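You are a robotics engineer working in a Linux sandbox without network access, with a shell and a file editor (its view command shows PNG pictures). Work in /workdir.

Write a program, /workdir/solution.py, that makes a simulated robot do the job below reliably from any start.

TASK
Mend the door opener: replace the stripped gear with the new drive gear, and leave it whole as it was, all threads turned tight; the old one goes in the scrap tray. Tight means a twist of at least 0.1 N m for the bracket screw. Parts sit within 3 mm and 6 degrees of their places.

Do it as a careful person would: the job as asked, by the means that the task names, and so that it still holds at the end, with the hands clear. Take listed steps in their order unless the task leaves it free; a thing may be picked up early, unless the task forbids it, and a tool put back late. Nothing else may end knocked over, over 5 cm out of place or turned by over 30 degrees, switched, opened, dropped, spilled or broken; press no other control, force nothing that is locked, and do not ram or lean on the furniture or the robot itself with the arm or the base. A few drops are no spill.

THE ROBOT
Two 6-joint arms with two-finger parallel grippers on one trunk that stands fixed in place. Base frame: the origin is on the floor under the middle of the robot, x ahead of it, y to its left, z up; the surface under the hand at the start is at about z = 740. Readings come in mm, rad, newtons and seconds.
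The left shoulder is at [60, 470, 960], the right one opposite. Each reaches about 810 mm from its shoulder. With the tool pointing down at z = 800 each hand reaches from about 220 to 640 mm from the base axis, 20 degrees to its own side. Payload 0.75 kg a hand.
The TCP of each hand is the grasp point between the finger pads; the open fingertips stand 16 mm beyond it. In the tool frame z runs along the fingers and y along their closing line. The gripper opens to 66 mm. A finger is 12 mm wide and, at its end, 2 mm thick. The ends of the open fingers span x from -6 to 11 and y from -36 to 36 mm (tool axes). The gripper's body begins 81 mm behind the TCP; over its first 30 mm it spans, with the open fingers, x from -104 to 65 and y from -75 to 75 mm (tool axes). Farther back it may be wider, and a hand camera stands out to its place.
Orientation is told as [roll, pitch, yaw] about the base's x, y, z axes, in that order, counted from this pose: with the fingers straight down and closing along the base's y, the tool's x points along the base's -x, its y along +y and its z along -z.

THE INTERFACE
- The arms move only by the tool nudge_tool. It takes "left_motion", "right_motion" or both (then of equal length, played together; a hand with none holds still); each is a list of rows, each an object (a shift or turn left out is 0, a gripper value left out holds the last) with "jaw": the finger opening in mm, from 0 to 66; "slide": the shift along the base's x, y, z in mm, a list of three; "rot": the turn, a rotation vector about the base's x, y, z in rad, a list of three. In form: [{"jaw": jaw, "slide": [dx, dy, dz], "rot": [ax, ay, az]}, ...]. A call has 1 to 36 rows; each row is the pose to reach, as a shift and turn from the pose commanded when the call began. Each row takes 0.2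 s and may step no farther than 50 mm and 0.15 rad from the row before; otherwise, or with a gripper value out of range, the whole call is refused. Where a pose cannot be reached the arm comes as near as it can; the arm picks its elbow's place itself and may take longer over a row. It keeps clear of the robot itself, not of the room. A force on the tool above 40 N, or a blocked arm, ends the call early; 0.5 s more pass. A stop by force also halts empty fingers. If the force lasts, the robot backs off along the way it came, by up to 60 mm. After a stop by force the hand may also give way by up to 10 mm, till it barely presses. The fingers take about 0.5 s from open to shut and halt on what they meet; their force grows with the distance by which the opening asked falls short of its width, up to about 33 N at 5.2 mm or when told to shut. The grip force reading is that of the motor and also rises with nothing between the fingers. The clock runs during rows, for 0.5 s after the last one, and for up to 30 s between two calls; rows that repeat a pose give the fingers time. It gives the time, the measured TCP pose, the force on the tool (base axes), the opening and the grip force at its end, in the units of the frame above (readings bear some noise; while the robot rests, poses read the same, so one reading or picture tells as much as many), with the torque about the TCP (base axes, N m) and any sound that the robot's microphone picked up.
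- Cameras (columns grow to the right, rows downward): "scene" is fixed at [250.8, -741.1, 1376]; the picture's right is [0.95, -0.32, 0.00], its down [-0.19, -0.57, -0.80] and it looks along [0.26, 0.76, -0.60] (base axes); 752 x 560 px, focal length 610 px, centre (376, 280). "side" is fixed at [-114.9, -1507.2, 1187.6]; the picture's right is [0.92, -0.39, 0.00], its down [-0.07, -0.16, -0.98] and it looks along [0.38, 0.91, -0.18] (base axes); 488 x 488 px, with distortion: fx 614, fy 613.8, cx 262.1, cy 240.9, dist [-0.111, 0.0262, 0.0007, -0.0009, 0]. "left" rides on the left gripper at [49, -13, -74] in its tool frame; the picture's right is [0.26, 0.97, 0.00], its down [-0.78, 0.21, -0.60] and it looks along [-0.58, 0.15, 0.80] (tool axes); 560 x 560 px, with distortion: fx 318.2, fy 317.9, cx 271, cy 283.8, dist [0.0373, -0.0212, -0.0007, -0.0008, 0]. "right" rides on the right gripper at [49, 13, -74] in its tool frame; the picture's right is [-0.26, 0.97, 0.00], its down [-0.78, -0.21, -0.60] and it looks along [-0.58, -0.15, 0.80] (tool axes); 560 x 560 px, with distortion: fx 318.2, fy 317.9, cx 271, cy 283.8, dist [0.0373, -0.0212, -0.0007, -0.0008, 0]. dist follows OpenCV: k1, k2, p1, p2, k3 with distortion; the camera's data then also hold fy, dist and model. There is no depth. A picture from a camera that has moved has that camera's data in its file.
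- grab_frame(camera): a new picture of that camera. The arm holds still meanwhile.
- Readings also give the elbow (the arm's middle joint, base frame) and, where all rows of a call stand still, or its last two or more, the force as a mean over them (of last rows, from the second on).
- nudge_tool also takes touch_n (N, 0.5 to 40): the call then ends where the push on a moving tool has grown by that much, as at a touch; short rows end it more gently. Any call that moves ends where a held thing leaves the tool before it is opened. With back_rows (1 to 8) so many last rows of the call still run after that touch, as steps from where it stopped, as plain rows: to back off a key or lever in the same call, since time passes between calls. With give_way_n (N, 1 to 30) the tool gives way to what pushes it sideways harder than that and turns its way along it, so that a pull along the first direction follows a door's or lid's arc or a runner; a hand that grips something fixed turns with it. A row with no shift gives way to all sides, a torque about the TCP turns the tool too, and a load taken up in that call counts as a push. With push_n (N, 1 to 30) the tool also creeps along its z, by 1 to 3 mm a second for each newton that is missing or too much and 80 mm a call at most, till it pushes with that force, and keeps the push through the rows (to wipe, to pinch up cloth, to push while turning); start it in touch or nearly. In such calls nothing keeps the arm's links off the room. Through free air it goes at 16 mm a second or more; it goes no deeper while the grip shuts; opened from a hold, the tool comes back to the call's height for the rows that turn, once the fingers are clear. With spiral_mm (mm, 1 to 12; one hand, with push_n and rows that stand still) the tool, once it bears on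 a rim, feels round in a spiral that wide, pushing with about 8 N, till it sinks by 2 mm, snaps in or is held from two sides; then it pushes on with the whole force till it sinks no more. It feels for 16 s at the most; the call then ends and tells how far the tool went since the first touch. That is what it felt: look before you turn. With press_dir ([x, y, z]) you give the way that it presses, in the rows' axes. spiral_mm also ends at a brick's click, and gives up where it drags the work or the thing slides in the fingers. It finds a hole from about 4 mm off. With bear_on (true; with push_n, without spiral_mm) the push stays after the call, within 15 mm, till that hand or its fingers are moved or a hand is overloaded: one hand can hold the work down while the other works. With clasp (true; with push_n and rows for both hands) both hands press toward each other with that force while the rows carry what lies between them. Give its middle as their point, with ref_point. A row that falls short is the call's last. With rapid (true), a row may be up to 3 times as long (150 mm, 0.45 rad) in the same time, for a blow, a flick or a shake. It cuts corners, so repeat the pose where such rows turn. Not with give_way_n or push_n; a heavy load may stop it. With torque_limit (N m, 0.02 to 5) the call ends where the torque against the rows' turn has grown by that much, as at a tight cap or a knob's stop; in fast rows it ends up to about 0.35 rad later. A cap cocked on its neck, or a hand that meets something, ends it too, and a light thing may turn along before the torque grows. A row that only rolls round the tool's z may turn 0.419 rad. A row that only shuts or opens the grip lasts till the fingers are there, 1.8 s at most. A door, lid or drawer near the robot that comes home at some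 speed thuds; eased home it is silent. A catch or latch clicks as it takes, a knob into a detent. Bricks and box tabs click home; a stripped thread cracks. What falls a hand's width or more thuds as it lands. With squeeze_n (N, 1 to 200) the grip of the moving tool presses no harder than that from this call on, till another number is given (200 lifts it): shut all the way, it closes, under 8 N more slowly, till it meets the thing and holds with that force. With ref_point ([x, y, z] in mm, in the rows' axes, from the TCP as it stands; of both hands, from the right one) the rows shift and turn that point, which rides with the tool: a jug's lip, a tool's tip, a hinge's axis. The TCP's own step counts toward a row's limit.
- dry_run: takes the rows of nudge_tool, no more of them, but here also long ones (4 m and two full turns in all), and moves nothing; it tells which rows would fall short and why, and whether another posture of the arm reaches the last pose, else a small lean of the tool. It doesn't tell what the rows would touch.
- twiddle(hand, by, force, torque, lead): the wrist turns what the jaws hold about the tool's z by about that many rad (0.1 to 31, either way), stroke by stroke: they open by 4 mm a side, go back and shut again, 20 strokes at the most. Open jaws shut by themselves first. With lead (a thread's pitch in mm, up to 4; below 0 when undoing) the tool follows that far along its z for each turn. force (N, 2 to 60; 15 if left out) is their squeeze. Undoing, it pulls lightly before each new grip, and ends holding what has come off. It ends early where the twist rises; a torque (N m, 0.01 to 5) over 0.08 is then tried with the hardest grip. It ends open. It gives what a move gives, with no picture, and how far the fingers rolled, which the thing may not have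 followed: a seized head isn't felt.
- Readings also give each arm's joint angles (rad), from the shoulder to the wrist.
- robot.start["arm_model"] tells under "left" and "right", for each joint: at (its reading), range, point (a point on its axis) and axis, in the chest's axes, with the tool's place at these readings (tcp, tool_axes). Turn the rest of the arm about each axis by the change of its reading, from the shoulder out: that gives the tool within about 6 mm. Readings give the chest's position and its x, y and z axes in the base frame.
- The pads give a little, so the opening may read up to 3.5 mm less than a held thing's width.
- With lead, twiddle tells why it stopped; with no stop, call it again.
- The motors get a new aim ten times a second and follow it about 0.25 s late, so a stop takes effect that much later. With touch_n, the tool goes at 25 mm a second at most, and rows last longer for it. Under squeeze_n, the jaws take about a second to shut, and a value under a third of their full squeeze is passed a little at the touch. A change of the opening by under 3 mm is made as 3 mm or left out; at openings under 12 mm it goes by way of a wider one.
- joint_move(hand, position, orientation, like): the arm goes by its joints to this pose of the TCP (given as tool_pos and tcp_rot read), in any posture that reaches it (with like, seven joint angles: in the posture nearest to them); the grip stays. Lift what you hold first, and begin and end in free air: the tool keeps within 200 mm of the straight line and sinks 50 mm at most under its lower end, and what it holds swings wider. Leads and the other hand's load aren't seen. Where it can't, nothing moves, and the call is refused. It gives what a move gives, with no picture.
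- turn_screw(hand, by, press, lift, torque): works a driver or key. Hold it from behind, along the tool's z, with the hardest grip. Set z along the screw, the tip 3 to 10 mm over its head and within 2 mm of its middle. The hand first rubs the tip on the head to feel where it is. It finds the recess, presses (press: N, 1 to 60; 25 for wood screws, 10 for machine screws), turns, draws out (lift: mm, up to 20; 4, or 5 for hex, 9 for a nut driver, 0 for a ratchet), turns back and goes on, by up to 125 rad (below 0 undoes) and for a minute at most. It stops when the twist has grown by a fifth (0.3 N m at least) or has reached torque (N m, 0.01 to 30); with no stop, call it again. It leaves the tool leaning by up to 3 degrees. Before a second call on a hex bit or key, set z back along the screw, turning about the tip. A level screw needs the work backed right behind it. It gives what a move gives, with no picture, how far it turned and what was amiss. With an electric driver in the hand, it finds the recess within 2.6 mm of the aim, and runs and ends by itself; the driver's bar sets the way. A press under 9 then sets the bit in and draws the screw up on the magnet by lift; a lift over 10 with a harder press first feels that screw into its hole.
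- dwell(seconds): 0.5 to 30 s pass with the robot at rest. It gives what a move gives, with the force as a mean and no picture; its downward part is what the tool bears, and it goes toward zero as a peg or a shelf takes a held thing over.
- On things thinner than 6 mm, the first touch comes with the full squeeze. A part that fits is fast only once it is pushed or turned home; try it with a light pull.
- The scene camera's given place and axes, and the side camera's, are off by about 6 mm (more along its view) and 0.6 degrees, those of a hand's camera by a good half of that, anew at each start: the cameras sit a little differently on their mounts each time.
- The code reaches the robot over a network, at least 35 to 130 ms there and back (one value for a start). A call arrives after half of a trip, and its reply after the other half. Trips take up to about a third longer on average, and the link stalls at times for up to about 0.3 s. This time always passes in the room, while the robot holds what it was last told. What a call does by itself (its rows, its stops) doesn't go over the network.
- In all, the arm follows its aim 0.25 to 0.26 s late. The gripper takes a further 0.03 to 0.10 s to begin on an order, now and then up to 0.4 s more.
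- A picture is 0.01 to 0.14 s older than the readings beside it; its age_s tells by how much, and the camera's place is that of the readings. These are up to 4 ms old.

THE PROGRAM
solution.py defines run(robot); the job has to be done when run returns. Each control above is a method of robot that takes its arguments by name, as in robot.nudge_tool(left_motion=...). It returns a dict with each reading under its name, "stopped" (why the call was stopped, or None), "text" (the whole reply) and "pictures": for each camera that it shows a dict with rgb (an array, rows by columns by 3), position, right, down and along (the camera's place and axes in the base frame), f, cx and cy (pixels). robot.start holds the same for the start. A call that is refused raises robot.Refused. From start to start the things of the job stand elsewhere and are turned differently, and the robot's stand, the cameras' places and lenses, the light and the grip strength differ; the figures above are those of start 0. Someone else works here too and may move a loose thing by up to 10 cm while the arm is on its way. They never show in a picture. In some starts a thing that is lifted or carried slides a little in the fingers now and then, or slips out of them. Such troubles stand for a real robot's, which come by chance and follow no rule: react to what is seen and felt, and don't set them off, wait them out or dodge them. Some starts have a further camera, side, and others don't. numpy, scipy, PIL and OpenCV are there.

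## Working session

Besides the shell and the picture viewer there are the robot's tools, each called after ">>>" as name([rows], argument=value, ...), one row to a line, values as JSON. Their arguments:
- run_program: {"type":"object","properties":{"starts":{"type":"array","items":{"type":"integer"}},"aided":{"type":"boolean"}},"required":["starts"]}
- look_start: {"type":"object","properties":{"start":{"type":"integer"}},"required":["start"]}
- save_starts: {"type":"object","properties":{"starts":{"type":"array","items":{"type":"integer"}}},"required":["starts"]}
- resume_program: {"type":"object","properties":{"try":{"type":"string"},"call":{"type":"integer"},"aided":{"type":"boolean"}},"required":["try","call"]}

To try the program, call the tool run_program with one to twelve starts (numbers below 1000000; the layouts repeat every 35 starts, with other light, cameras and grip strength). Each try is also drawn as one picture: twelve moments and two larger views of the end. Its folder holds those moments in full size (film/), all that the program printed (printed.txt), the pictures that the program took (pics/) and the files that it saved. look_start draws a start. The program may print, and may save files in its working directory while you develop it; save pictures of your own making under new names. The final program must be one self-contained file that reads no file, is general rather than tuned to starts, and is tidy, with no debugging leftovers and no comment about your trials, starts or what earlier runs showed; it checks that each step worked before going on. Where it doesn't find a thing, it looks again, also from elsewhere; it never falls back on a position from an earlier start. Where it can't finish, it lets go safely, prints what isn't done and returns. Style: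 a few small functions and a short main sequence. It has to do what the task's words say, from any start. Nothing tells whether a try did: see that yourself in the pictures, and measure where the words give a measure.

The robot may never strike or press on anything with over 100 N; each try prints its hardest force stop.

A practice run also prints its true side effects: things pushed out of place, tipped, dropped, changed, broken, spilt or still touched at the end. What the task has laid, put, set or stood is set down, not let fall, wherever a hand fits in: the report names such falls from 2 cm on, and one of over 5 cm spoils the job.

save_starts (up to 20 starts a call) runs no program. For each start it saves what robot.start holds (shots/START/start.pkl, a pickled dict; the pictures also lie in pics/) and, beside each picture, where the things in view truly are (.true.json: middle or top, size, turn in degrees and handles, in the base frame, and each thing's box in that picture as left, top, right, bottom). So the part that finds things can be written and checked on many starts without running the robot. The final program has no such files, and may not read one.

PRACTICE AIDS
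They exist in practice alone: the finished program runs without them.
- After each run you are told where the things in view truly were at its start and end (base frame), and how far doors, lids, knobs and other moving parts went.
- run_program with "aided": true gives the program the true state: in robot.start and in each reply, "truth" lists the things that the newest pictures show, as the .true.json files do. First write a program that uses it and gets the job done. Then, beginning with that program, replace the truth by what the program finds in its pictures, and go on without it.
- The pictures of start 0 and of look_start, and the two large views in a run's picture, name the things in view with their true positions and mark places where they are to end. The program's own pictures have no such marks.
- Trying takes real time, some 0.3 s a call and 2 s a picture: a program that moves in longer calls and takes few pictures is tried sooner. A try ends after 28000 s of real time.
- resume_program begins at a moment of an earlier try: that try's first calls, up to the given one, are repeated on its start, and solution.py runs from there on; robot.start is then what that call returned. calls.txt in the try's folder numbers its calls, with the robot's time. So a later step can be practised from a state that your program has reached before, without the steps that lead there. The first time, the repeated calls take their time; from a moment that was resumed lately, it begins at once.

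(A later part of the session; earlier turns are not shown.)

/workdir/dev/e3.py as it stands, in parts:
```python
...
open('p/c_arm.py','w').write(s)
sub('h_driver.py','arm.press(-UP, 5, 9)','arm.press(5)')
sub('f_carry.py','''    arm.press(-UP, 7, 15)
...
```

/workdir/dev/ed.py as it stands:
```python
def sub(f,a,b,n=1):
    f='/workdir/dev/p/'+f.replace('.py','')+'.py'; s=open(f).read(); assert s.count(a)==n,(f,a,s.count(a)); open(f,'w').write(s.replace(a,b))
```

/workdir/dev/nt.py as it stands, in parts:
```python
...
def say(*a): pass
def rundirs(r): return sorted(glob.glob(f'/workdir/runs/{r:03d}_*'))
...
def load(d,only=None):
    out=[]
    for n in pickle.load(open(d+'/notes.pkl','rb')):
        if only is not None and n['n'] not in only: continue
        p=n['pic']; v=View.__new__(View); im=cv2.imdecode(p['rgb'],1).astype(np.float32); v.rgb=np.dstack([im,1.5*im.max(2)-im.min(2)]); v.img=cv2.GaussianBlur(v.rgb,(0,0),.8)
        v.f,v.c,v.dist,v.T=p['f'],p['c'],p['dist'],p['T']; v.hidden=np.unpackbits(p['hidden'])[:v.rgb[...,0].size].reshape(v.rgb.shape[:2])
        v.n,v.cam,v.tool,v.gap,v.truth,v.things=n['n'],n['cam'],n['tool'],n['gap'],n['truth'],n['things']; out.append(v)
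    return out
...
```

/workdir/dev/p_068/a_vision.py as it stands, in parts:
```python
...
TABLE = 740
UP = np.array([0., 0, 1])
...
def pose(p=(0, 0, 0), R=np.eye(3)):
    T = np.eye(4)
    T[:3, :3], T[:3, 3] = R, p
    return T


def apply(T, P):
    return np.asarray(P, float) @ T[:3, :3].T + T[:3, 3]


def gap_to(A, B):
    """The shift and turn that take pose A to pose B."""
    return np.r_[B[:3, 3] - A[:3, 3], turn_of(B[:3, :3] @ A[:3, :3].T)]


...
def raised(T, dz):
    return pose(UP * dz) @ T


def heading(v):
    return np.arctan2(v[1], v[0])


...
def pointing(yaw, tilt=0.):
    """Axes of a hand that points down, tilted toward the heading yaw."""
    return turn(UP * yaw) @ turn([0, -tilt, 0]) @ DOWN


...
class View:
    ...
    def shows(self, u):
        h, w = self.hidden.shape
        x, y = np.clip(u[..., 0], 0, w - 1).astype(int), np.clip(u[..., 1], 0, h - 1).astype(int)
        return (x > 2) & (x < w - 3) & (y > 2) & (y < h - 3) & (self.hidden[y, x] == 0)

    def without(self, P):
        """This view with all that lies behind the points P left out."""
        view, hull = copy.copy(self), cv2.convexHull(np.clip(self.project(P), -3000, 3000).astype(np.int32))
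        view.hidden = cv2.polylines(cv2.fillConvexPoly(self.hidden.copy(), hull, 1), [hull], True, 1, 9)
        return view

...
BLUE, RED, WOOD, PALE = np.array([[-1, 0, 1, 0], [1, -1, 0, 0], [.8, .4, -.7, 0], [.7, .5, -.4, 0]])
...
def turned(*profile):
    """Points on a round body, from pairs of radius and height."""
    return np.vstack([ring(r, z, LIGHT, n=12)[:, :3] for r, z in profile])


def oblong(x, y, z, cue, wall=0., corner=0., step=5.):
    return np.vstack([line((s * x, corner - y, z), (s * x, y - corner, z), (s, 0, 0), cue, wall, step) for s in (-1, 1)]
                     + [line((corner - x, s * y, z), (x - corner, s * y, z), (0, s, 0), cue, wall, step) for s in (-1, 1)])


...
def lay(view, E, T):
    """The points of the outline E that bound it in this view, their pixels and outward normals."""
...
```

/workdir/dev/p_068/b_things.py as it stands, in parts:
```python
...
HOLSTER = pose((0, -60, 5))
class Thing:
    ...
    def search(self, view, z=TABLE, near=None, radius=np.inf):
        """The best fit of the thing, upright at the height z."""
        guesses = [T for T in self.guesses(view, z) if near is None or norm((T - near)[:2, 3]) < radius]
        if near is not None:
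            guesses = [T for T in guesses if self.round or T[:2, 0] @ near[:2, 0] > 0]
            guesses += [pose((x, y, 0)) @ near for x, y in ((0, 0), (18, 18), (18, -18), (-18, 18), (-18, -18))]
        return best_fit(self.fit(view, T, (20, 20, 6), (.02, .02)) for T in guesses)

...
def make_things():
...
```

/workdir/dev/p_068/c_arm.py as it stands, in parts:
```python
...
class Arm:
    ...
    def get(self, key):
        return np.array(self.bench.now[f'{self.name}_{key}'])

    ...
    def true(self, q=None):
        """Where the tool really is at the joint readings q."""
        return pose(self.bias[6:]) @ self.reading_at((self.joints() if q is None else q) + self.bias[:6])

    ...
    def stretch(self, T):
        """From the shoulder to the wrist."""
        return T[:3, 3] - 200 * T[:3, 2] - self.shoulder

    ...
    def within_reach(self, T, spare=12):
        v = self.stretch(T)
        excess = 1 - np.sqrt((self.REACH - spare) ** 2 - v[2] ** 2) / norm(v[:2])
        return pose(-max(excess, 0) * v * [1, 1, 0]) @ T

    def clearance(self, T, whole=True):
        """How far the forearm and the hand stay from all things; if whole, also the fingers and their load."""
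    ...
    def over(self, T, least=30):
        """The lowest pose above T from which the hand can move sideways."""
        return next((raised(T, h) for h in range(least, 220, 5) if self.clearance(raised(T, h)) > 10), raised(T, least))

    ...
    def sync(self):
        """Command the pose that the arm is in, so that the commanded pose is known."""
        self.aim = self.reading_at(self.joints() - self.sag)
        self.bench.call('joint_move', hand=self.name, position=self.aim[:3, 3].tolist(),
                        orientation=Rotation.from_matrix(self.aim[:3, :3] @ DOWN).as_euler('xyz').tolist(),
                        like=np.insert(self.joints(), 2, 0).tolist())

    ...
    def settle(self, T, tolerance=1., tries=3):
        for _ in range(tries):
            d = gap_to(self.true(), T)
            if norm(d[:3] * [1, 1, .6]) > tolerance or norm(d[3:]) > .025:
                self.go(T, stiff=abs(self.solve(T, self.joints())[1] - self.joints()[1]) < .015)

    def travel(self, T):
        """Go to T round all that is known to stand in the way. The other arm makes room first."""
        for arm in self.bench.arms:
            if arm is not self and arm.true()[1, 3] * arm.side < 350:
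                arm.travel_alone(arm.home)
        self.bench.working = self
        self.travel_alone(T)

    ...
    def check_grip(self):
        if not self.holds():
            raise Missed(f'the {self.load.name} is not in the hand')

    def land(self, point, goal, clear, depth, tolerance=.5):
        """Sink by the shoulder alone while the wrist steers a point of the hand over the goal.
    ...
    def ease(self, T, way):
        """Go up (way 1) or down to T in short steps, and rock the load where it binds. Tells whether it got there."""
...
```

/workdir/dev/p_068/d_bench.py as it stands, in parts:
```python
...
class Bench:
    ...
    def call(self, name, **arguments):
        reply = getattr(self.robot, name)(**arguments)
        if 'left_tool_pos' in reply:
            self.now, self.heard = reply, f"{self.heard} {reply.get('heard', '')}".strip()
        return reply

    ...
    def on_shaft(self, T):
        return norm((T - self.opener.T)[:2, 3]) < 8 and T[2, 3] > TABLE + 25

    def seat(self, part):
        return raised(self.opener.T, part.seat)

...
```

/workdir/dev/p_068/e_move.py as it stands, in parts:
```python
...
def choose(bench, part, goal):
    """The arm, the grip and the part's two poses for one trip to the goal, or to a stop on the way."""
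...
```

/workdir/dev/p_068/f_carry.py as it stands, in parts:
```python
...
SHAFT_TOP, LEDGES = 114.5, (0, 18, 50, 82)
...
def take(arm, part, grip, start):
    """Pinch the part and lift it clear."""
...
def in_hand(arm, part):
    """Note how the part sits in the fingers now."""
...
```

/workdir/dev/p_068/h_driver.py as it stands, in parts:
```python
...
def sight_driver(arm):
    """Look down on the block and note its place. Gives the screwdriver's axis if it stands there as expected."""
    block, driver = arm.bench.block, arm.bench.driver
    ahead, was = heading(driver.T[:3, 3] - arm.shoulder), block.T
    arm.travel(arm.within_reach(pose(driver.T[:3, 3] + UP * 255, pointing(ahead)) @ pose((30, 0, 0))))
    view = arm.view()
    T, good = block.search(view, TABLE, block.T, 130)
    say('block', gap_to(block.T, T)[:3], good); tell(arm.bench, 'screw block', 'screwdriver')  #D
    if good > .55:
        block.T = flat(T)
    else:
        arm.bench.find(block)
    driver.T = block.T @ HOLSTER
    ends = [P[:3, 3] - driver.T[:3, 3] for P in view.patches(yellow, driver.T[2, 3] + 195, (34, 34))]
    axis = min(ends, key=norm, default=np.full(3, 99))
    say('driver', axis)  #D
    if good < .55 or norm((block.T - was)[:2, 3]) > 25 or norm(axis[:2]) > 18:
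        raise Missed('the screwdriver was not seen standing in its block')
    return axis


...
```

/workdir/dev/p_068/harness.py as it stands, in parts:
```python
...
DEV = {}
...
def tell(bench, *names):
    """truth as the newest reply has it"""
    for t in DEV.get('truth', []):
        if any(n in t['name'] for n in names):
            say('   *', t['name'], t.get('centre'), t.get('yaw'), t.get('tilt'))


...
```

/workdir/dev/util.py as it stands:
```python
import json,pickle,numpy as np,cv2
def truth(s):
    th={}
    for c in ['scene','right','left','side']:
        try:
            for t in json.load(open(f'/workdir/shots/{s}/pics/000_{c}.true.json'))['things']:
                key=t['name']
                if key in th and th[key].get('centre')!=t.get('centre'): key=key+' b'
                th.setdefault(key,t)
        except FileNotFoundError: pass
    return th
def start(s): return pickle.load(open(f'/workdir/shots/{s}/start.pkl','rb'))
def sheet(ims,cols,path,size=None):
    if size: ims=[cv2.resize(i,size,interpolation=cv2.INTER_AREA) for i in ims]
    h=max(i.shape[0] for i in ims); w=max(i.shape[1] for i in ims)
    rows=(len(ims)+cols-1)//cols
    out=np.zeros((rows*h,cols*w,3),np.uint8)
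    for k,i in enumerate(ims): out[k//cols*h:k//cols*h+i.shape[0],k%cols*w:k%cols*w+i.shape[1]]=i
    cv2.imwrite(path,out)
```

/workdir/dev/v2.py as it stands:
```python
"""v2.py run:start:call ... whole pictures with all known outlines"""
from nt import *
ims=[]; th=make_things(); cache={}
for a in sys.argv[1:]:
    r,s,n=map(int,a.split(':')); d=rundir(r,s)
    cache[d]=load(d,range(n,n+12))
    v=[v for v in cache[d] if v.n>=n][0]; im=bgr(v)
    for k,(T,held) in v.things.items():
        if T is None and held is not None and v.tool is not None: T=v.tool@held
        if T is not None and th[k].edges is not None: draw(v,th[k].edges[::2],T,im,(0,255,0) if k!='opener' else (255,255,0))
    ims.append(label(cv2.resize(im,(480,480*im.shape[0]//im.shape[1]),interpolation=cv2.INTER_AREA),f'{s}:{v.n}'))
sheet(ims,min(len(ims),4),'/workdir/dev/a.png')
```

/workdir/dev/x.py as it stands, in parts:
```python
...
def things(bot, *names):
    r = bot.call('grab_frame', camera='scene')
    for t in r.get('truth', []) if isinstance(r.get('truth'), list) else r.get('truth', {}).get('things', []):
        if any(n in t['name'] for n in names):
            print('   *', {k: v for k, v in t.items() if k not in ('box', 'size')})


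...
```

```bash
cd /workdir/dev; awk '$1>=475 && $1<=505' ../runs/068_start120/say.txt | grep -v route| cut -c1-200; python3 v2.py 68:120:435 68:120:438 68:120:470 68:120:495 68:120:498 68:120:501; python3 - <<'E'
import pickle
for n,name,kw,rep in pickle.load(open('/workdir/runs/068_start120/log.pkl','rb')):
    if 446<=n<=452 or 476<=n<=493: print(n,[(t['centre'],t['yaw'],t['tilt']) for t in rep.get('truth',[]) if 'bracket' in t['name']],rep['left_tool_pos'],rep['left_tcp_rot'],rep['left_ft_force'])
E
```

```text
 475   777     land [ 0.2   0.82 15.25]
 476   778     land [-0.34  1.47 10.47]
 477   780     land [-0.17  0.97  8.16]
 478   781     land [0.41 0.24 5.56]
 479   783     landed [ 0.69  1.15 -4.63] [-2.4  4.2  3.6] 7
 480   785    ease [ 0.89  1.08 38.  ] [-1.   1.6  9.1]
 481   788     rock [ 0.94  1.47 38.01] [-8.6 10.7  1.3]
 482   791    ease [ 1.26  0.95 37.73] [-11.1  13.4  14.6]
 483   794     rock [ 0.63 -0.17 30.5 ] [-7.8 10.8  6.6]
 484   796    ease [ 0.9  -0.48 30.01] [-3.   4.2 18.4]
 485   800     rock [ 0.75 -0.54 29.45] [-9.5 10.3 14.3]
 486   802    ease [ 0.7  -0.5  29.33] [-8.2 10.3 15.3]
 487   806     rock [ 0.34 -4.08 23.88] [-4.9  5.9  5.3]
 488   808    ease [ 0.62 -4.21 23.79] [-1.6  0.4 15.4]
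 489   812     rock [ 0.42 -4.91 21.58] [-5.3  5.1 10.2]
 490   814    ease [ 0.63 -5.01 21.47] [-6.4  5.9 13.1]
 491   818     rock [ 0.51 -5.12 21.36] [-6.8  8.  11.3]
 491   818 pressed [ 0.51 -5.12 21.36] [-6.8  8.  11.3]
 492   820 MISSED the bracket does not go down
 495   826   locate left [-1.16 -0.31  1.5 ] [-0.15  0.02 -0.11] 0.64 [1.52 1.51 1.98]
 495   826 choose bracket left cost 1.93 tilt 0.00 [403.  60. 812.] -0.70 30
 496   832 peek [70.96 79.24  0.76] -0.48
 498   833   locate left [ 1.27  1.23 -2.46] [0.01 0.05 0.2 ] 0.78 [1.   1.09 1.78]
 501   836   locate left [-0.47 -0.42  0.8 ] [ 0.05 -0.06 -0.14] 0.98 [0.64 1.15 0.28]
 501   836 in hand bracket [-0.01 -0.05  0.5 ] [ 0.    0.06 -1.61] 0.20 at [401.39  59.03 874.07] 39.4
 501   836    * bearing bracket [398.0, 63.0, 892.0] -89.00 19
 501   836    * bracket screw [397.0, 119.0, 903.0] -18.00 19
 501   836    * bracket screw [399.0, 10.0, 865.0] -109.00 19
 502   838     land [-1.96 -0.09 22.09]
 503   839     land [-0.81  0.03 22.21]
 504   840     land [ 0.59  0.19 22.29]
 505   841     land [ 0.53  0.41 20.7 ]
446 [([399.0, 59.0, 863.0], -90.0, 1), ([399.0, 117.0, 857.0], -19.0, 1), ([400.0, 1.0, 854.0], -107.0, 1)] [398.5, 61.1, 874.2] [-0.063, -0.016, -1.522] [-3.6, 4.3, -0.9]
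447 [([400.0, 59.0, 863.0], -90.0, 1), ([399.0, 116.0, 857.0], -19.0, 1), ([401.0, 0.0, 854.0], -107.0, 1)] [399.3, 60.2, 874.1] [-0.059, -0.02, -1.52] [-4.8, 5.9, -1.8]
448 [([402.0, 56.0, 858.0], -90.0, 1), ([401.0, 114.0, 852.0], -19.0, 1), ([403.0, -2.0, 850.0], -107.0, 1)] [401.1, 57.9, 869.6] [-0.052, -0.028, -1.518] [1.1, -1.0, 5.7]
449 [([403.0, 55.0, 859.0], -90.0, 1), ([402.0, 113.0, 851.0], -19.0, 1), ([404.0, -3.0, 851.0], -107.0, 1)] [402.2, 57.2, 869.3] [-0.043, -0.054, -1.52] [1.7, -1.4, 16.0]
450 [([403.0, 54.0, 859.0], -91.0, 1), ([403.0, 112.0, 851.0], -19.0, 1), ([404.0, -4.0, 851.0], -108.0, 1)] [402.7, 56.4, 869.5] [-0.04, -0.066, -1.525] [-1.3, 1.9, 13.1]
451 [([403.0, 54.0, 859.0], -90.0, 1), ([403.0, 112.0, 851.0], -19.0, 1), ([404.0, -4.0, 851.0], -107.0, 1)] [402.7, 56.4, 869.4] [-0.038, -0.061, -1.518] [-4.8, 6.3, 13.2]
452 [([404.0, 53.0, 859.0], -90.0, 1), ([404.0, 111.0, 851.0], -19.0, 1), ([404.0, -5.0, 851.0], -108.0, 1)] [403.2, 55.6, 869.3] [-0.037, -0.064, -1.525] [-2.9, 4.4, 11.7]
476 [([399.0, 59.0, 871.0], -90.0, 4), ([399.0, 117.0, 867.0], -19.0, 4), ([400.0, 1.0, 860.0], -108.0, 4)] [398.5, 60.6, 881.9] [-0.072, -0.014, -1.525] [-6.9, 6.7, -2.3]
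477 [([399.0, 59.0, 869.0], -90.0, 4), ([399.0, 116.0, 865.0], -19.0, 4), ([400.0, 1.0, 858.0], -108.0, 4)] [398.7, 60.1, 879.6] [-0.072, -0.014, -1.525] [-3.2, 3.1, -0.8]
478 [([400.0, 58.0, 866.0], -90.0, 4), ([399.0, 116.0, 862.0], -19.0, 4), ([401.0, 0.0, 855.0], -108.0, 4)] [399.3, 59.4, 877.0] [-0.07, -0.016, -1.525] [-1.1, 2.4, 1.2]
479 [([401.0, 59.0, 856.0], -90.0, 4), ([399.0, 117.0, 853.0], -18.0, 4), ([401.0, 1.0, 844.0], -107.0, 4)] [399.8, 60.1, 866.8] [-0.079, -0.005, -1.517] [-2.4, 4.2, 3.6]
480 [([401.0, 59.0, 856.0], -90.0, 2), ([399.0, 117.0, 851.0], -18.0, 2), ([402.0, 1.0, 846.0], -107.0, 2)] [399.9, 60.5, 866.9] [-0.051, -0.038, -1.513] [-1.0, 1.6, 9.1]
481 [([401.0, 59.0, 856.0], -90.0, 2), ([400.0, 117.0, 851.0], -19.0, 2), ([401.0, 1.0, 847.0], -108.0, 2)] [400.0, 60.9, 866.9] [-0.047, -0.049, -1.524] [-8.6, 10.7, 1.3]
482 [([401.0, 59.0, 856.0], -90.0, 4), ([400.0, 117.0, 852.0], -18.0, 4), ([402.0, 1.0, 845.0], -107.0, 4)] [400.3, 60.4, 866.6] [-0.047, -0.042, -1.515] [-11.1, 13.4, 14.6]
483 [([400.0, 58.0, 852.0], -90.0, 20), ([400.0, 114.0, 864.0], -18.0, 20), ([401.0, 6.0, 824.0], -108.0, 20)] [399.7, 59.3, 859.3] [-0.049, -0.038, -1.522] [-7.8, 10.8, 6.6]
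484 [([400.0, 58.0, 851.0], -89.0, 20), ([399.0, 114.0, 863.0], -17.0, 20), ([402.0, 6.0, 824.0], -108.0, 20)] [400.0, 59.0, 858.8] [-0.047, -0.04, -1.511] [-3.0, 4.2, 18.4]
485 [([400.0, 59.0, 851.0], -90.0, 20), ([400.0, 114.0, 863.0], -17.0, 20), ([401.0, 6.0, 824.0], -108.0, 20)] [399.9, 58.9, 858.3] [-0.047, -0.05, -1.519] [-9.5, 10.3, 14.3]
486 [([400.0, 58.0, 851.0], -89.0, 20), ([399.0, 114.0, 863.0], -17.0, 20), ([402.0, 6.0, 824.0], -108.0, 20)] [399.8, 58.9, 858.2] [-0.049, -0.044, -1.515] [-8.2, 10.3, 15.3]
487 [([400.0, 59.0, 851.0], -89.0, 20), ([399.0, 114.0, 863.0], -18.0, 20), ([401.0, 5.0, 824.0], -109.0, 20)] [399.6, 55.4, 852.7] [-0.04, -0.054, -1.522] [-4.9, 5.9, 5.3]
488 [([400.0, 58.0, 851.0], -89.0, 20), ([399.0, 114.0, 863.0], -17.0, 20), ([402.0, 5.0, 824.0], -109.0, 20)] [399.9, 55.3, 852.6] [-0.04, -0.054, -1.517] [-1.6, 0.4, 15.4]
489 [([400.0, 59.0, 851.0], -89.0, 20), ([400.0, 114.0, 863.0], -18.0, 20), ([401.0, 6.0, 824.0], -109.0, 20)] [399.8, 54.6, 850.4] [-0.037, -0.065, -1.522] [-5.3, 5.1, 10.2]
490 [([400.0, 58.0, 851.0], -89.0, 20), ([399.0, 114.0, 863.0], -17.0, 20), ([402.0, 6.0, 824.0], -109.0, 20)] [400.0, 54.5, 850.3] [-0.04, -0.058, -1.512] [-6.4, 5.9, 13.1]
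491 [([400.0, 58.0, 851.0], -89.0, 20), ([399.0, 114.0, 864.0], -17.0, 20), ([402.0, 6.0, 823.0], -109.0, 20)] [399.9, 54.4, 850.2] [-0.039, -0.059, -1.517] [-6.8, 8.0, 11.3]
492 [([399.0, 65.0, 891.0], -89.0, 19), ([398.0, 121.0, 902.0], -17.0, 19), ([400.0, 12.0, 864.0], -109.0, 19)] [398.1, 60.4, 890.6] [-0.059, -0.037, -1.519] [0.5, -1.0, -6.6]
493 [([340.0, 88.0, 1033.0], 0.0, 19), ([284.0, 87.0, 1044.0], 72.0, 19), ([393.0, 89.0, 1006.0], -19.0, 19)] [345.4, 92.1, 1032.6] [-0.037, 0.059, 0.026] [2.0, -0.9, -4.5]
```

View /workdir/dev/a.png

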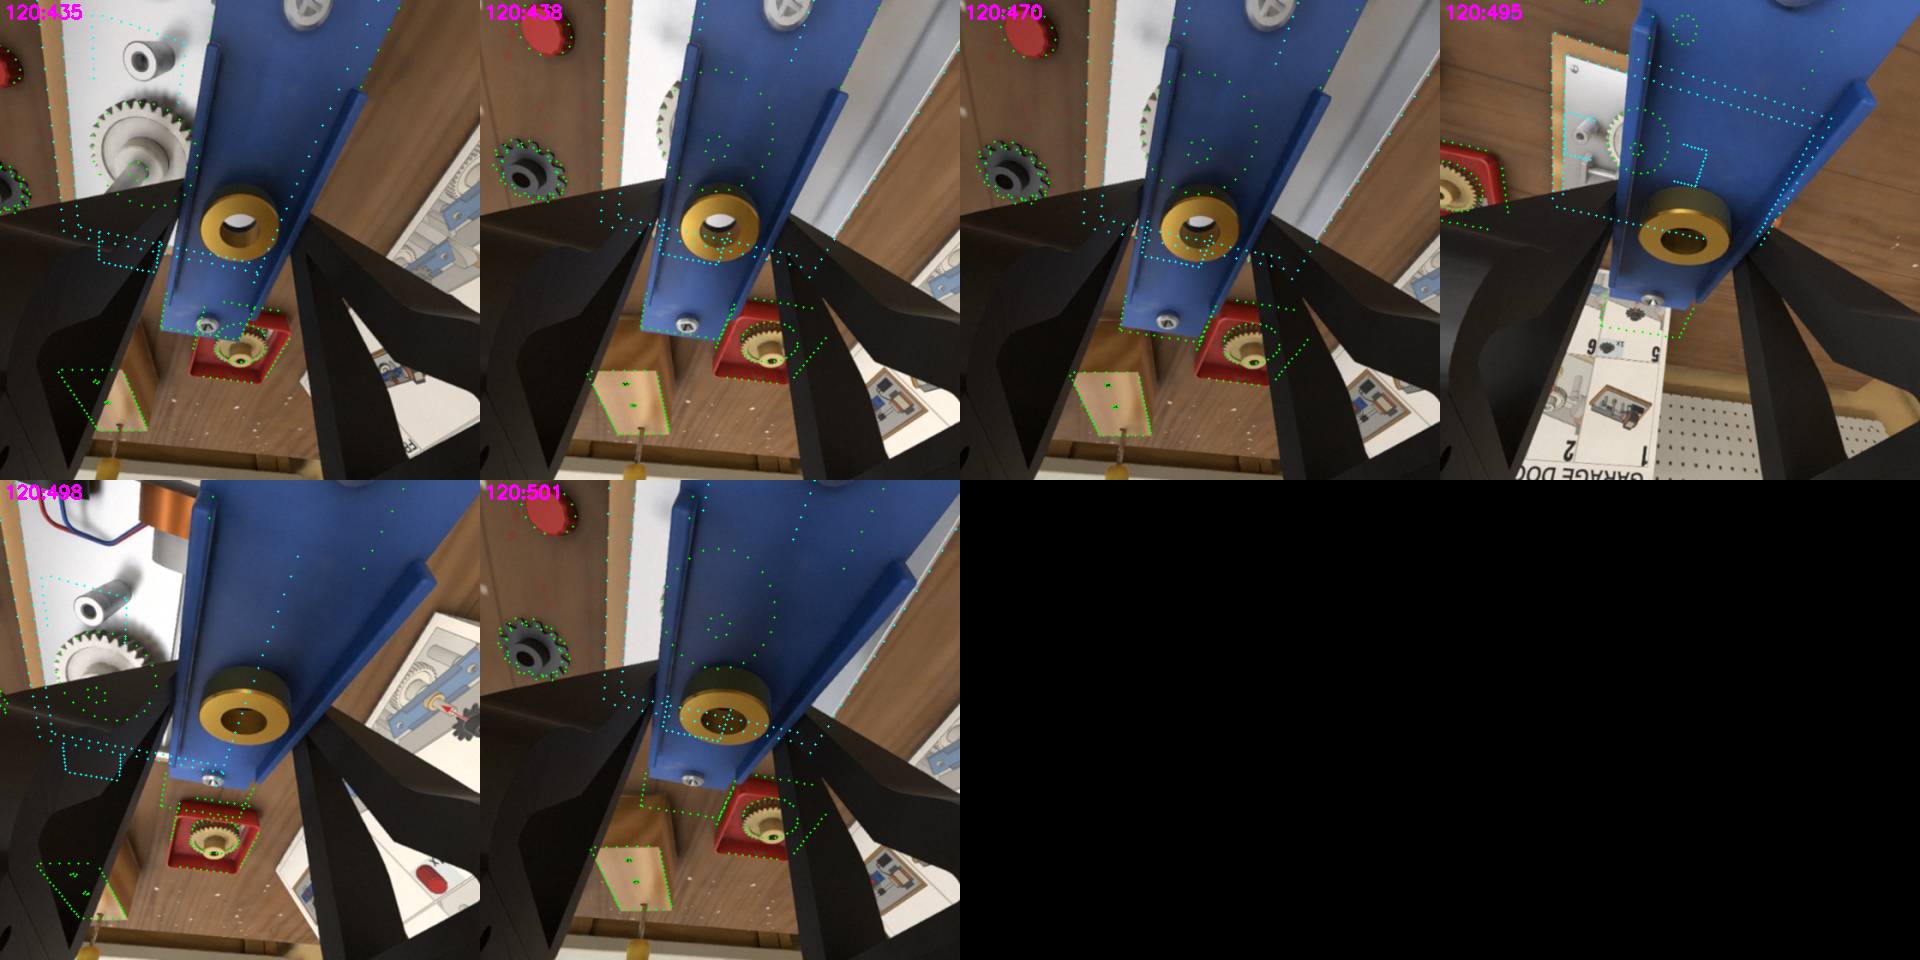

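```bash
cd /workdir/dev; cat > e1.py <<'E'
from ed import sub
sub('c_arm','''    def room(self, T, whole=True):
        return min(self.clearance(T, whole), 3 * (self.REACH - norm(self.stretch(T))))
''','''    def margins(self, T, whole=True):
        return np.array([self.clearance(T, whole), 3 * (self.REACH - norm(self.stretch(T)))])

    def room(self, T, whole=True):
        return self.margins(T, whole).min()
''')
sub('c_arm','''        best, enough = (-np.inf, None), min(self.room(A) - 1, self.room(B) - 1, 15)
''','''        best, enough = (-np.inf, None), np.minimum(np.minimum(self.margins(A), self.margins(B)) - 1, 15)
''')
sub('c_arm','''            room = min(self.room(T) for P, Q in zip(stops, stops[1:])
''','''            room = min((self.margins(T) - enough).min() for P, Q in zip(stops, stops[1:])
''')
sub('c_arm','''            if room >= enough:
''','''            if room >= 0:
''')
E
cat ed.py; python3 e1.py; cat > g19.py <<'E'
from nt import *
th=make_things(); B=th['block']; D=th['driver']
E0=B.edges; holes=E0[-16:]
variants={'now':E0,'wall':np.vstack([oblong(35,81,70,PALE,70,3),holes])}
for r in map(int,sys.argv[1:]):
  for d in rundirs(r):
    L=open(d+'/say.txt').read().splitlines()
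    calls=[int(l.split()[0]) for l,m in zip(L,L[1:]) if l.split()[2:3]==['block'] and '*' in m][:3]
    for v in load(d,set(calls)):
        T0=v.things['block'][0]; out=[]
        for mask in (0,1):
            w=v.without(apply(T0@HOLSTER,turned((8,70),(18,110),(20,200)))) if mask else v
            for k,E in variants.items():
                B.edges=E; B.shown=.9 if not mask else .6
                T,g=B.search(w,TABLE,T0,130)
                out.append('%s%d %.2f (%.0f,%.0f) vis %.2f'%(k,mask,g,*(T-T0)[:2,3],w.shows(lay(w,E,T)[1]).mean()))
        print(d[-8:],v.n,' | '.join(out))
E
python3 g19.py 68
```

```text
def sub(f,a,b,n=1):
    f='/workdir/dev/p/'+f.replace('.py','')+'.py'; s=open(f).read(); assert s.count(a)==n,(f,a,s.count(a)); open(f,'w').write(s.replace(a,b))
start105 685 now0 0.88 (-1,-3) vis 0.86 | wall0 0.89 (-1,-3) vis 0.86 | now1 1.00 (-1,-3) vis 0.72 | wall1 1.00 (-1,-3) vis 0.72
start105 835 now0 0.82 (-1,-1) vis 0.85 | wall0 0.82 (-2,-1) vis 0.85 | now1 0.99 (-1,-1) vis 0.70 | wall1 0.97 (-2,-1) vis 0.71
start106 720 now0 0.91 (1,-1) vis 1.00 | wall0 0.92 (1,-1) vis 1.00 | now1 0.98 (1,-1) vis 0.85 | wall1 0.98 (1,-1) vis 0.85
start106 836 now0 0.87 (1,-1) vis 1.00 | wall0 0.88 (0,-1) vis 1.00 | now1 0.96 (1,-1) vis 0.85 | wall1 0.98 (0,-1) vis 0.85
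start107 832 now0 0.74 (-0,3) vis 0.81 | wall0 0.86 (-0,3) vis 0.87 | now1 0.92 (-0,3) vis 0.62 | wall1 0.61 (4,3) vis 0.68
start109 682 now0 0.48 (-2,-5) vis 0.72 | wall0 0.58 (9,-0) vis 0.80 | now1 0.60 (-2,-5) vis 0.54 | wall1 0.63 (7,-1) vis 0.60
start109 694 now0 0.53 (-2,-5) vis 0.75 | wall0 0.64 (8,0) vis 0.81 | now1 0.67 (-2,-5) vis 0.59 | wall1 0.66 (6,-1) vis 0.64
start109 706 now0 0.54 (-2,-5) vis 0.75 | wall0 0.61 (8,-1) vis 0.81 | now1 0.67 (-2,-5) vis 0.58 | wall1 0.63 (7,-2) vis 0.64
start110 710 now0 0.87 (-2,2) vis 0.83 | wall0 0.87 (-3,2) vis 0.83 | now1 1.00 (-2,2) vis 0.68 | wall1 0.61 (8,2) vis 0.59
start110 819 now0 0.86 (0,-0) vis 0.82 | wall0 0.85 (-0,-0) vis 0.82 | now1 1.00 (0,-0) vis 0.66 | wall1 0.99 (-0,-0) vis 0.66
start111 722 now0 0.54 (-1,-3) vis 0.77 | wall0 0.61 (11,3) vis 0.81 | now1 0.70 (-1,-3) vis 0.60 | wall1 0.68 (9,2) vis 0.63
start111 734 now0 0.57 (-1,-3) vis 0.80 | wall0 0.61 (10,3) vis 0.81 | now1 0.71 (-1,-3) vis 0.64 | wall1 0.64 (8,2) vis 0.63
start111 877 now0 0.68 (-8,-3) vis 0.75 | wall0 0.63 (2,-2) vis 0.80 | now1 0.90 (-8,-3) vis 0.60 | wall1 0.61 (-0,-4) vis 0.64
start127 702 now0 0.72 (2,22) vis 0.76 | wall0 0.73 (2,22) vis 0.77 | now1 0.95 (2,22) vis 0.66 | wall1 0.96 (2,22) vis 0.67
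start127 811 now0 0.83 (1,-3) vis 0.87 | wall0 0.84 (0,-3) vis 0.88 | now1 0.99 (1,-3) vis 0.75 | wall1 0.75 (5,4) vis 0.76
start128 673 now0 0.57 (-0,-5) vis 0.77 | wall0 0.60 (7,-1) vis 0.77 | now1 0.72 (-0,-5) vis 0.62 | wall1 0.75 (6,-1) vis 0.61
start128 772 now0 0.50 (-2,-7) vis 0.75 | wall0 0.55 (6,-2) vis 0.75 | now1 0.69 (-2,-7) vis 0.61 | wall1 0.67 (4,-3) vis 0.60
start128 780 now0 0.48 (-0,-6) vis 0.76 | wall0 0.52 (6,-2) vis 0.75 | now1 0.67 (-0,-6) vis 0.62 | wall1 0.67 (5,-2) vis 0.60
start130 746 now0 0.64 (-1,-0) vis 0.74 | wall0 0.82 (-2,0) vis 0.82 | now1 0.82 (-2,-0) vis 0.56 | wall1 0.58 (6,-3) vis 0.65
start130 843 now0 0.44 (-2,-5) vis 0.71 | wall0 0.46 (7,-2) vis 0.77 | now1 0.59 (-2,-5) vis 0.53 | wall1 0.57 (7,-2) vis 0.59
start130 854 now0 0.62 (2,-3) vis 0.73 | wall0 0.77 (2,-2) vis 0.80 | now1 0.81 (2,-3) vis 0.54 | wall1 0.98 (2,-2) vis 0.62
start131 694 now0 0.84 (-5,16) vis 0.84 | wall0 0.85 (-5,17) vis 0.83 | now1 0.54 (-13,15) vis 0.74 | wall1 0.31 (-5,0) vis 0.74
start131 791 now0 0.89 (2,-0) vis 0.86 | wall0 0.90 (2,-0) vis 0.86 | now1 0.99 (2,-0) vis 0.69 | wall1 1.00 (2,-1) vis 0.69
start137 834 now0 0.72 (-2,-2) vis 0.79 | wall0 0.84 (-2,-1) vis 0.84 | now1 0.90 (-2,-2) vis 0.59 | wall1 0.99 (-2,-1) vis 0.64
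start137 994 now0 0.69 (-2,-1) vis 0.77 | wall0 0.82 (-2,-0) vis 0.84 | now1 0.88 (-2,-1) vis 0.58 | wall1 0.98 (-2,-0) vis 0.65
```

```bash
cd /workdir/dev; cat > e2.py <<'E'
from ed import sub
sub('h_driver','''    ahead, was = heading(driver.T[:3, 3] - arm.shoulder), block.T
    arm.travel(arm.within_reach(pose(driver.T[:3, 3] + UP * 255, pointing(ahead)) @ pose((30, 0, 0))))
''','''    was = block.T
    arm.travel(arm.within_reach(was @ HOLSTER @ pose((0, 25, 260), pointing(0))))
''')
sub('h_driver','if good > .55:','if good > .5:')
sub('h_driver','if good < .55 or','if good < .5 or')
E
python3 e2.py
cat > x_ins.py <<'E'
def tr(name):
    t=[t for t in DEV['truth'] if t['name']==name][0]
    return t['centre'], t['tilt']

def extra(bench):
    part=bench.bracket; goal=bench.seat(part)
    arm, grip, start, end = choose(bench, part, goal)
    take(arm, part, grip, start)
    top=apply(bench.opener.T, UP * SHAFT_TOP)
    for k,(mode,off) in enumerate([(m,o) for o in ((2.5,0,0),(0,2.5,0),(-2.5,0,0),(0,-2.5,0)) for m in MODES]):
        hand = goal @ part.grip
        arm.travel(arm.over(hand))
        in_hand(arm, part)
        hand = goal @ inv(part.held)
        arm.settle(arm.over(hand), 2)
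        arm.land(part.held[:3, 3], top + off, 5, 7)
        a=tr('bearing bracket'); t0=bench.now['clock']; n0=DEV['n']
        if mode=='spiral':
            r=bench.call('nudge_tool', **{arm.name+'_motion':[{},{}]}, push_n=6, spiral_mm=5)
            say('text', r['stopped'], r['text'][-300:].replace('\n',' | '))
            b=tr('bearing bracket')
            arm.sync()
        elif mode=='gentle':
            gentle(arm, hand)
            b=tr('bearing bracket')
        else:
            arm.ease(raised(hand,8), -1)
            b=tr('bearing bracket')
        say('TRIAL', mode, off, a, b, 'time', bench.now['clock']-t0, 'calls', DEV['n']-n0)
        arm.ease(raised(arm.over(hand), 4), 1)
MODES=['spiral']
E
python3 mp.py from=68:120:5 last=5 x=x_ins
```

```text
resume 068_start120 call 292
```

>>> resume_program(try="068_start120", call=292, aided=true)

```text
start 120: the program ran to its end; ended at 676 s after 123 calls; force stops 0; side effects: opn bridge is still touched; picture: runs/069_start120/film.png
truly, at the start (base frame, mm): new drive gear middle [464.0, 322.0, 755.0], turned -63.0 degrees; bearing bracket middle [400.0, 60.0, 818.0], turned -90.0 degrees; chain sprocket middle [400.0, 60.0, 833.0], turned -90.0 degrees; bracket screw middle [400.0, 118.0, 811.0], turned -90.0 degrees; bracket screw middle [400.0, 2.0, 811.0], turned -90.0 degrees; shaft cap middle [400.0, 60.0, 851.0], turned -90.0 degrees; stripped gear middle [400.0, 60.0, 789.0], turned -90.0 degrees; scrap tray inside top [529.0, -180.0, 744.0], turned 1.0 degrees; cross screwdriver middle [404.0, -317.0, 848.0], turned -94.0 degrees; screw block middle [386.0, -256.0, 775.0], turned -76.0 degrees; scrap tray middle [529.0, -180.0, 754.0], turned -89.0 degrees
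truly, at the end (base frame, mm): new drive gear middle [464.0, 322.0, 755.0], turned -63.0 degrees; bearing bracket middle [400.0, 60.0, 882.0], turned -90.0 degrees; chain sprocket middle [267.0, -17.0, 748.0], turned -105.0 degrees; bracket screw middle [401.0, 117.0, 875.0], turned -15.0 degrees; bracket screw middle [400.0, 2.0, 874.0], turned -109.0 degrees; shaft cap middle [291.0, 82.0, 748.0], turned -99.0 degrees; stripped gear middle [400.0, 60.0, 789.0], turned -90.0 degrees; scrap tray inside top [529.0, -180.0, 744.0], turned 1.0 degrees; cross screwdriver middle [404.0, -317.0, 848.0], turned -94.0 degrees; scrap tray middle [529.0, -180.0, 754.0], turned -89.0 degrees; screw block middle [386.0, -256.0, 775.0], turned -76.0 degrees; leaflet middle [742.0, -42.0, 873.0], turned -87.0 degrees
 292   472 ## end 5 cpu 0.44
```

```bash
cd /workdir/dev; d=$(ls -d ../runs/* | tail -1); echo $d; grep "TRIAL\|text\|landed\|Error\|Missed" $d/say.txt | cut -c1-420
```

```text
../runs/069_start120
 328   523     landed [ 1.24 -1.57 -2.13] [-5.2  5.8  1.8] 14
 329   532 text stopped in row 2 (left hand): it sank and bears again, or is held from two sides; the commanded pose is now the measured one  -3.665] | the left tool went since the first touch: [-3.1, 2.2, -40.0] | chest position: [-0.3, 0.1, 960.2] | chest axes: [[1.0, 0.0, 0.0002], [0.0, 1.0, 0.0], [-0.0002, 0.0, 1.0]] | stopped in row 2 (left hand): it sank and bears again, or is held from two sides; the commanded
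 330   533 TRIAL spiral (2.5, 0, 0) ([404.0, 57.0, 859.0], 2) ([400.0, 60.0, 819.0], 1) time 9.20 calls 2
 350   562     landed [ 2.02 -3.03 -2.55] [ 1.4 -1.3  0.8] 7
 351   572 text stopped in row 2 (left hand): it sank and bears again, or is held from two sides; the commanded pose is now the measured one [2.269, -3.665] | the left tool went since the first touch: [-2.0, 1.6, -39.3] | chest position: [-0.2, 0.1, 960.2] | chest axes: [[1.0, 0.0, 0.0], [0.0, 1.0, 0.0], [0.0, 0.0, 1.0]] | stopped in row 2 (left hand): it sank and bears again, or is held from two sides; the commanded
 352   573 TRIAL spiral (0, 2.5, 0) ([402.0, 58.0, 858.0], 2) ([400.0, 60.0, 819.0], 0) time 10.10 calls 2
 374   604     landed [ 1.82 -1.9  -2.1 ] [0.  1.4 4.8] 8
 375   612 text stopped in row 2 (left hand): it sank and bears again, or is held from two sides; the commanded pose is now the measured one  [2.269, -3.665] | the left tool went since the first touch: [0.2, 3.5, -39.8] | chest position: [-0.2, 0.1, 960.2] | chest axes: [[1.0, 0.0, 0.0], [0.0, 1.0, 0.0], [0.0, 0.0, 1.0]] | stopped in row 2 (left hand): it sank and bears again, or is held from two sides; the commanded
 376   613 TRIAL spiral (-2.5, 0, 0) ([399.0, 57.0, 858.0], 1) ([399.0, 60.0, 819.0], 0) time 9.30 calls 2
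 407   654     landed [ 0.02  0.19 -2.31] [-4.5  6.7 -0.3] 19
 408   663 text stopped in row 2 (left hand): it sank and bears again, or is held from two sides; the commanded pose is now the measured one  -3.665] | the left tool went since the first touch: [-0.5, 3.9, -39.8] | chest position: [-0.1, 0.1, 960.2] | chest axes: [[1.0, 0.0, -0.0001], [0.0, 1.0, 0.0], [0.0001, 0.0, 1.0]] | stopped in row 2 (left hand): it sank and bears again, or is held from two sides; the commanded
 409   664 TRIAL spiral (0, -2.5, 0) ([400.0, 57.0, 858.0], 1) ([400.0, 60.0, 819.0], 1) time 9.70 calls 2
```

```bash
cd /workdir/dev; cat > e3.py <<'E'
from ed import sub
sub('c_arm','''    def press(self, force):
''','''    def seek(self, T, force):
        """Push the load down to T with that force, and feel round for the way where it bears on a rim."""
        for _ in range(3):
            reply = self.bench.call('nudge_tool', **{self.name + '_motion': [{}, {}]}, push_n=force, spiral_mm=5,
                                    press_dir=[0, 0, -1])
            say('   seek', gap_to(T, self.true())[:3], self.get('ft_force'), str(reply['stopped'])[29:90], reply.get('heard'))  #D
            self.sync()
            self.check_grip()
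            if (self.true() - T)[2, 3] < 4.5:
                return

    def press(self, force):
''')
sub('f_carry','''    hand = pose(goal[:3, 3] - (hand @ part.held)[:3, 3]) @ hand
    arm.settle(arm.over(hand), 2)
    if bench.on_shaft(goal):
        arm.land(part.held[:3, 3], apply(bench.opener.T, UP * SHAFT_TOP) + SHIFTS[part.misses % 6], 5, 7)
    arm.ease(hand, -1)
    snaps = part is bench.cap and bench.on_shaft(goal)
    arm.press(25 if snaps else 7)
''','''    hand = pose(goal[:3, 3] - (hand @ part.held)[:3, 3]) @ hand if part.round else goal @ inv(part.held)
    snaps = part is bench.cap and bench.on_shaft(goal)
    arm.settle(arm.over(hand), 2)
    if bench.on_shaft(goal):
        arm.land(part.held[:3, 3], apply(bench.opener.T, UP * SHAFT_TOP) + SHIFTS[part.misses % 6], 5, 4)
        arm.seek(hand, 20 if snaps else 7)
    else:
        arm.ease(hand, -1)
        arm.press(7)
''')
sub('f_carry','''    say('pressed', gap_to(hand, arm.true())[:3], arm.get('ft_force'))  #D
''','''    say('pressed', gap_to(hand, arm.true())[:3], arm.get('ft_force')); tell(bench, part.name)  #D
''')
E
python3 e3.py
cat > x_ins.py <<'E'
class Rnd:
    def __getitem__(self,k):
        a=np.random.default_rng(DEV['n']).uniform(0,6.28); return 2.5*np.array([np.cos(a),np.sin(a),0])
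SHIFTS=Rnd()
plain_plan=plan
def plan(bench):
    p=plain_plan(bench); again=lambda part:[('again '+part.name,refit,part)]*2
    return p[:1]+again(bench.cap)+p[1:2]+again(bench.sprocket)+p[2:5]+again(bench.bracket)+p[5:6]+again(bench.old)
E
python3 mp.py x=x_ins
```

```text
(no output)
```

>>> run_program(starts=[120,106,109,127,137], aided=true)

```text
start 120: the program ran to its end; ended at 1005 s after 627 calls; force stops 0; side effects: none; picture: runs/070_start120/film.png
truly, at the start (base frame, mm): new drive gear middle [464.0, 322.0, 755.0], turned -63.0 degrees; bearing bracket middle [400.0, 60.0, 818.0], turned -90.0 degrees; chain sprocket middle [400.0, 60.0, 833.0], turned -90.0 degrees; bracket screw middle [400.0, 118.0, 811.0], turned -90.0 degrees; bracket screw middle [400.0, 2.0, 811.0], turned -90.0 degrees; shaft cap middle [400.0, 60.0, 851.0], turned -90.0 degrees; stripped gear middle [400.0, 60.0, 789.0], turned -90.0 degrees; scrap tray inside top [529.0, -180.0, 744.0], turned 1.0 degrees; cross screwdriver middle [404.0, -317.0, 848.0], turned -94.0 degrees; screw block middle [386.0, -256.0, 775.0], turned -76.0 degrees; scrap tray middle [529.0, -180.0, 754.0], turned -89.0 degrees
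truly, at the end (base frame, mm): new drive gear middle [464.0, 322.0, 755.0], turned -63.0 degrees; bearing bracket middle [269.0, -16.0, 763.0], turned -66.0 degrees; chain sprocket middle [268.0, -16.0, 748.0], turned -103.0 degrees; bracket screw middle [247.0, 37.0, 756.0], turned -52.0 degrees; bracket screw middle [293.0, -70.0, 756.0], turned -73.0 degrees; shaft cap middle [291.0, 81.0, 748.0], turned -96.0 degrees; stripped gear middle [400.0, 60.0, 789.0], turned -91.0 degrees; scrap tray inside top [529.0, -180.0, 744.0], turned 1.0 degrees; cross screwdriver middle [404.0, -317.0, 848.0], turned -94.0 degrees; scrap tray middle [529.0, -180.0, 754.0], turned -89.0 degrees; screw block middle [386.0, -256.0, 775.0], turned -76.0 degrees; leaflet middle [742.0, -42.0, 873.0], turned -87.0 degrees
 627  1005 ## end 14 cpu 26.68

start 106: the program ran to its end; ended at 1154 s after 709 calls; force stops 0; side effects: none; picture: runs/070_start106/film.png
truly, at the start (base frame, mm): new drive gear middle [377.0, 179.0, 755.0], turned -69.0 degrees; bearing bracket middle [450.0, -90.0, 818.0], turned -90.0 degrees; chain sprocket middle [450.0, -90.0, 833.0], turned -90.0 degrees; bracket screw middle [450.0, -32.0, 811.0], turned -90.0 degrees; bracket screw middle [450.0, -148.0, 811.0], turned -90.0 degrees; shaft cap middle [450.0, -90.0, 851.0], turned -90.0 degrees; stripped gear middle [450.0, -90.0, 789.0], turned -90.0 degrees; scrap tray inside top [601.0, -303.0, 744.0], turned 0.0 degrees; cross screwdriver middle [458.0, -364.0, 848.0], turned -91.0 degrees; screw block middle [437.0, -304.0, 775.0], turned -73.0 degrees; scrap tray middle [601.0, -303.0, 754.0], turned -90.0 degrees
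truly, at the end (base frame, mm): new drive gear middle [377.0, 179.0, 755.0], turned -69.0 degrees; bearing bracket middle [299.0, -11.0, 763.0], turned -117.0 degrees; chain sprocket middle [300.0, -9.0, 748.0], turned -80.0 degrees; bracket screw middle [327.0, 41.0, 756.0], turned -72.0 degrees; bracket screw middle [273.0, -63.0, 756.0], turned -90.0 degrees; shaft cap middle [334.0, -82.0, 748.0], turned -89.0 degrees; stripped gear middle [450.0, -90.0, 789.0], turned -91.0 degrees; scrap tray inside top [601.0, -303.0, 744.0], turned 0.0 degrees; screw block middle [437.0, -304.0, 775.0], turned -73.0 degrees; cross screwdriver middle [458.0, -364.0, 848.0], turned -91.0 degrees; scrap tray middle [601.0, -303.0, 754.0], turned -90.0 degrees; leaflet middle [817.0, -170.0, 873.0], turned -82.0 degrees
 709  1154 ## end 14 cpu 32.30

start 109: the program ran to its end; ended at 1117 s after 695 calls; force stops 0; side effects: none; picture: runs/070_start109/film.png
truly, at the start (base frame, mm): new drive gear middle [366.0, 326.0, 755.0], turned 27.0 degrees; bearing bracket middle [350.0, 60.0, 818.0], turned -90.0 degrees; chain sprocket middle [350.0, 60.0, 833.0], turned -90.0 degrees; bracket screw middle [350.0, 118.0, 811.0], turned -90.0 degrees; bracket screw middle [350.0, 2.0, 811.0], turned -90.0 degrees; shaft cap middle [350.0, 60.0, 851.0], turned -90.0 degrees; stripped gear middle [350.0, 60.0, 789.0], turned -90.0 degrees; scrap tray inside top [466.0, -116.0, 744.0], turned 13.0 degrees; cross screwdriver middle [315.0, -286.0, 848.0], turned -118.0 degrees; screw block middle [323.0, -224.0, 775.0], turned -100.0 degrees; scrap tray middle [466.0, -116.0, 754.0], turned -77.0 degrees; leaflet middle [698.0, 137.0, 873.0], turned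 -90.0 degrees
truly, at the end (base frame, mm): new drive gear middle [366.0, 326.0, 755.0], turned 27.0 degrees; bearing bracket middle [316.0, 405.0, 763.0], turned 6.0 degrees; chain sprocket middle [318.0, 404.0, 748.0], turned -48.0 degrees; bracket screw middle [375.0, 411.0, 756.0], turned 29.0 degrees; shaft cap middle [259.0, 309.0, 748.0], turned -75.0 degrees; stripped gear middle [350.0, 60.0, 789.0], turned -86.0 degrees; scrap tray inside top [466.0, -116.0, 744.0], turned 13.0 degrees; cross screwdriver middle [315.0, -286.0, 848.0], turned -118.0 degrees; scrap tray middle [466.0, -116.0, 754.0], turned -77.0 degrees; screw block middle [323.0, -224.0, 775.0], turned -100.0 degrees; leaflet middle [698.0, 137.0, 873.0], turned -90.0 degrees
 695  1117 ## end 14 cpu 34.38

start 127: the program ran to its end; ended at 1030 s after 635 calls; force stops 0; side effects: none; picture: runs/070_start127/film.png
truly, at the start (base frame, mm): new drive gear middle [487.0, 181.0, 755.0], turned -106.0 degrees; bearing bracket middle [450.0, -140.0, 818.0], turned -90.0 degrees; chain sprocket middle [450.0, -140.0, 833.0], turned -90.0 degrees; bracket screw middle [450.0, -82.0, 811.0], turned -90.0 degrees; bracket screw middle [450.0, -198.0, 811.0], turned -90.0 degrees; shaft cap middle [450.0, -140.0, 851.0], turned -90.0 degrees; stripped gear middle [450.0, -140.0, 789.0], turned -90.0 degrees; scrap tray inside top [562.0, -351.0, 744.0], turned -17.0 degrees; cross screwdriver middle [384.0, -501.0, 848.0], turned -78.0 degrees; screw block middle [349.0, -447.0, 775.0], turned -60.0 degrees; scrap tray middle [562.0, -351.0, 754.0], turned -107.0 degrees
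truly, at the end (base frame, mm): new drive gear middle [487.0, 181.0, 755.0], turned -106.0 degrees; bearing bracket middle [293.0, -95.0, 763.0], turned -120.0 degrees; chain sprocket middle [293.0, -96.0, 748.0], turned -82.0 degrees; bracket screw middle [323.0, -45.0, 756.0], turned -106.0 degrees; bracket screw middle [264.0, -144.0, 756.0], turned -109.0 degrees; shaft cap middle [340.0, -144.0, 748.0], turned -82.0 degrees; stripped gear middle [450.0, -140.0, 789.0], turned -89.0 degrees; scrap tray middle [562.0, -351.0, 754.0], turned -107.0 degrees; leaflet middle [798.0, -128.0, 873.0], turned -102.0 degrees; screw block middle [349.0, -447.0, 775.0], turned -60.0 degrees; cross screwdriver middle [384.0, -501.0, 848.0], turned -78.0 degrees
 635  1030 ## end 14 cpu 27.65

start 137: the program ran to its end; ended at 1227 s after 703 calls; force stops 4, the hardest at 40 N; side effects: none; picture: runs/070_start137/film.png
truly, at the start (base frame, mm): new drive gear middle [612.0, 176.0, 755.0], turned 76.0 degrees; bearing bracket middle [450.0, 60.0, 818.0], turned -90.0 degrees; chain sprocket middle [450.0, 60.0, 833.0], turned -90.0 degrees; bracket screw middle [450.0, 118.0, 811.0], turned -90.0 degrees; bracket screw middle [450.0, 2.0, 811.0], turned -90.0 degrees; shaft cap middle [450.0, 60.0, 851.0], turned -90.0 degrees; stripped gear middle [450.0, 60.0, 789.0], turned -90.0 degrees; scrap tray inside top [674.0, -151.0, 744.0], turned -35.0 degrees; cross screwdriver middle [349.0, -235.0, 848.0], turned -121.0 degrees; screw block middle [360.0, -173.0, 775.0], turned -103.0 degrees; scrap tray middle [674.0, -151.0, 754.0], turned -125.0 degrees
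truly, at the end (base frame, mm): new drive gear middle [612.0, 176.0, 755.0], turned 76.0 degrees; bearing bracket middle [451.0, 60.0, 818.0], turned -90.0 degrees; chain sprocket middle [295.0, -4.0, 748.0], turned -100.0 degrees; bracket screw middle [451.0, 121.0, 818.0], turned -89.0 degrees; bracket screw middle [450.0, 2.0, 817.0], turned -125.0 degrees; shaft cap middle [330.0, 58.0, 748.0], turned -92.0 degrees; stripped gear middle [450.0, 60.0, 789.0], turned -90.0 degrees; scrap tray inside top [674.0, -151.0, 744.0], turned -35.0 degrees; cross screwdriver middle [349.0, -235.0, 848.0], turned -121.0 degrees; screw block middle [360.0, -173.0, 775.0], turned -103.0 degrees; scrap tray middle [674.0, -151.0, 754.0], turned -125.0 degrees; leaflet middle [828.0, 179.0, 873.0], turned -83.0 degrees
<run_path>.Failed: the bracket does not come up
 703  1227 ## FAILED in 9
```

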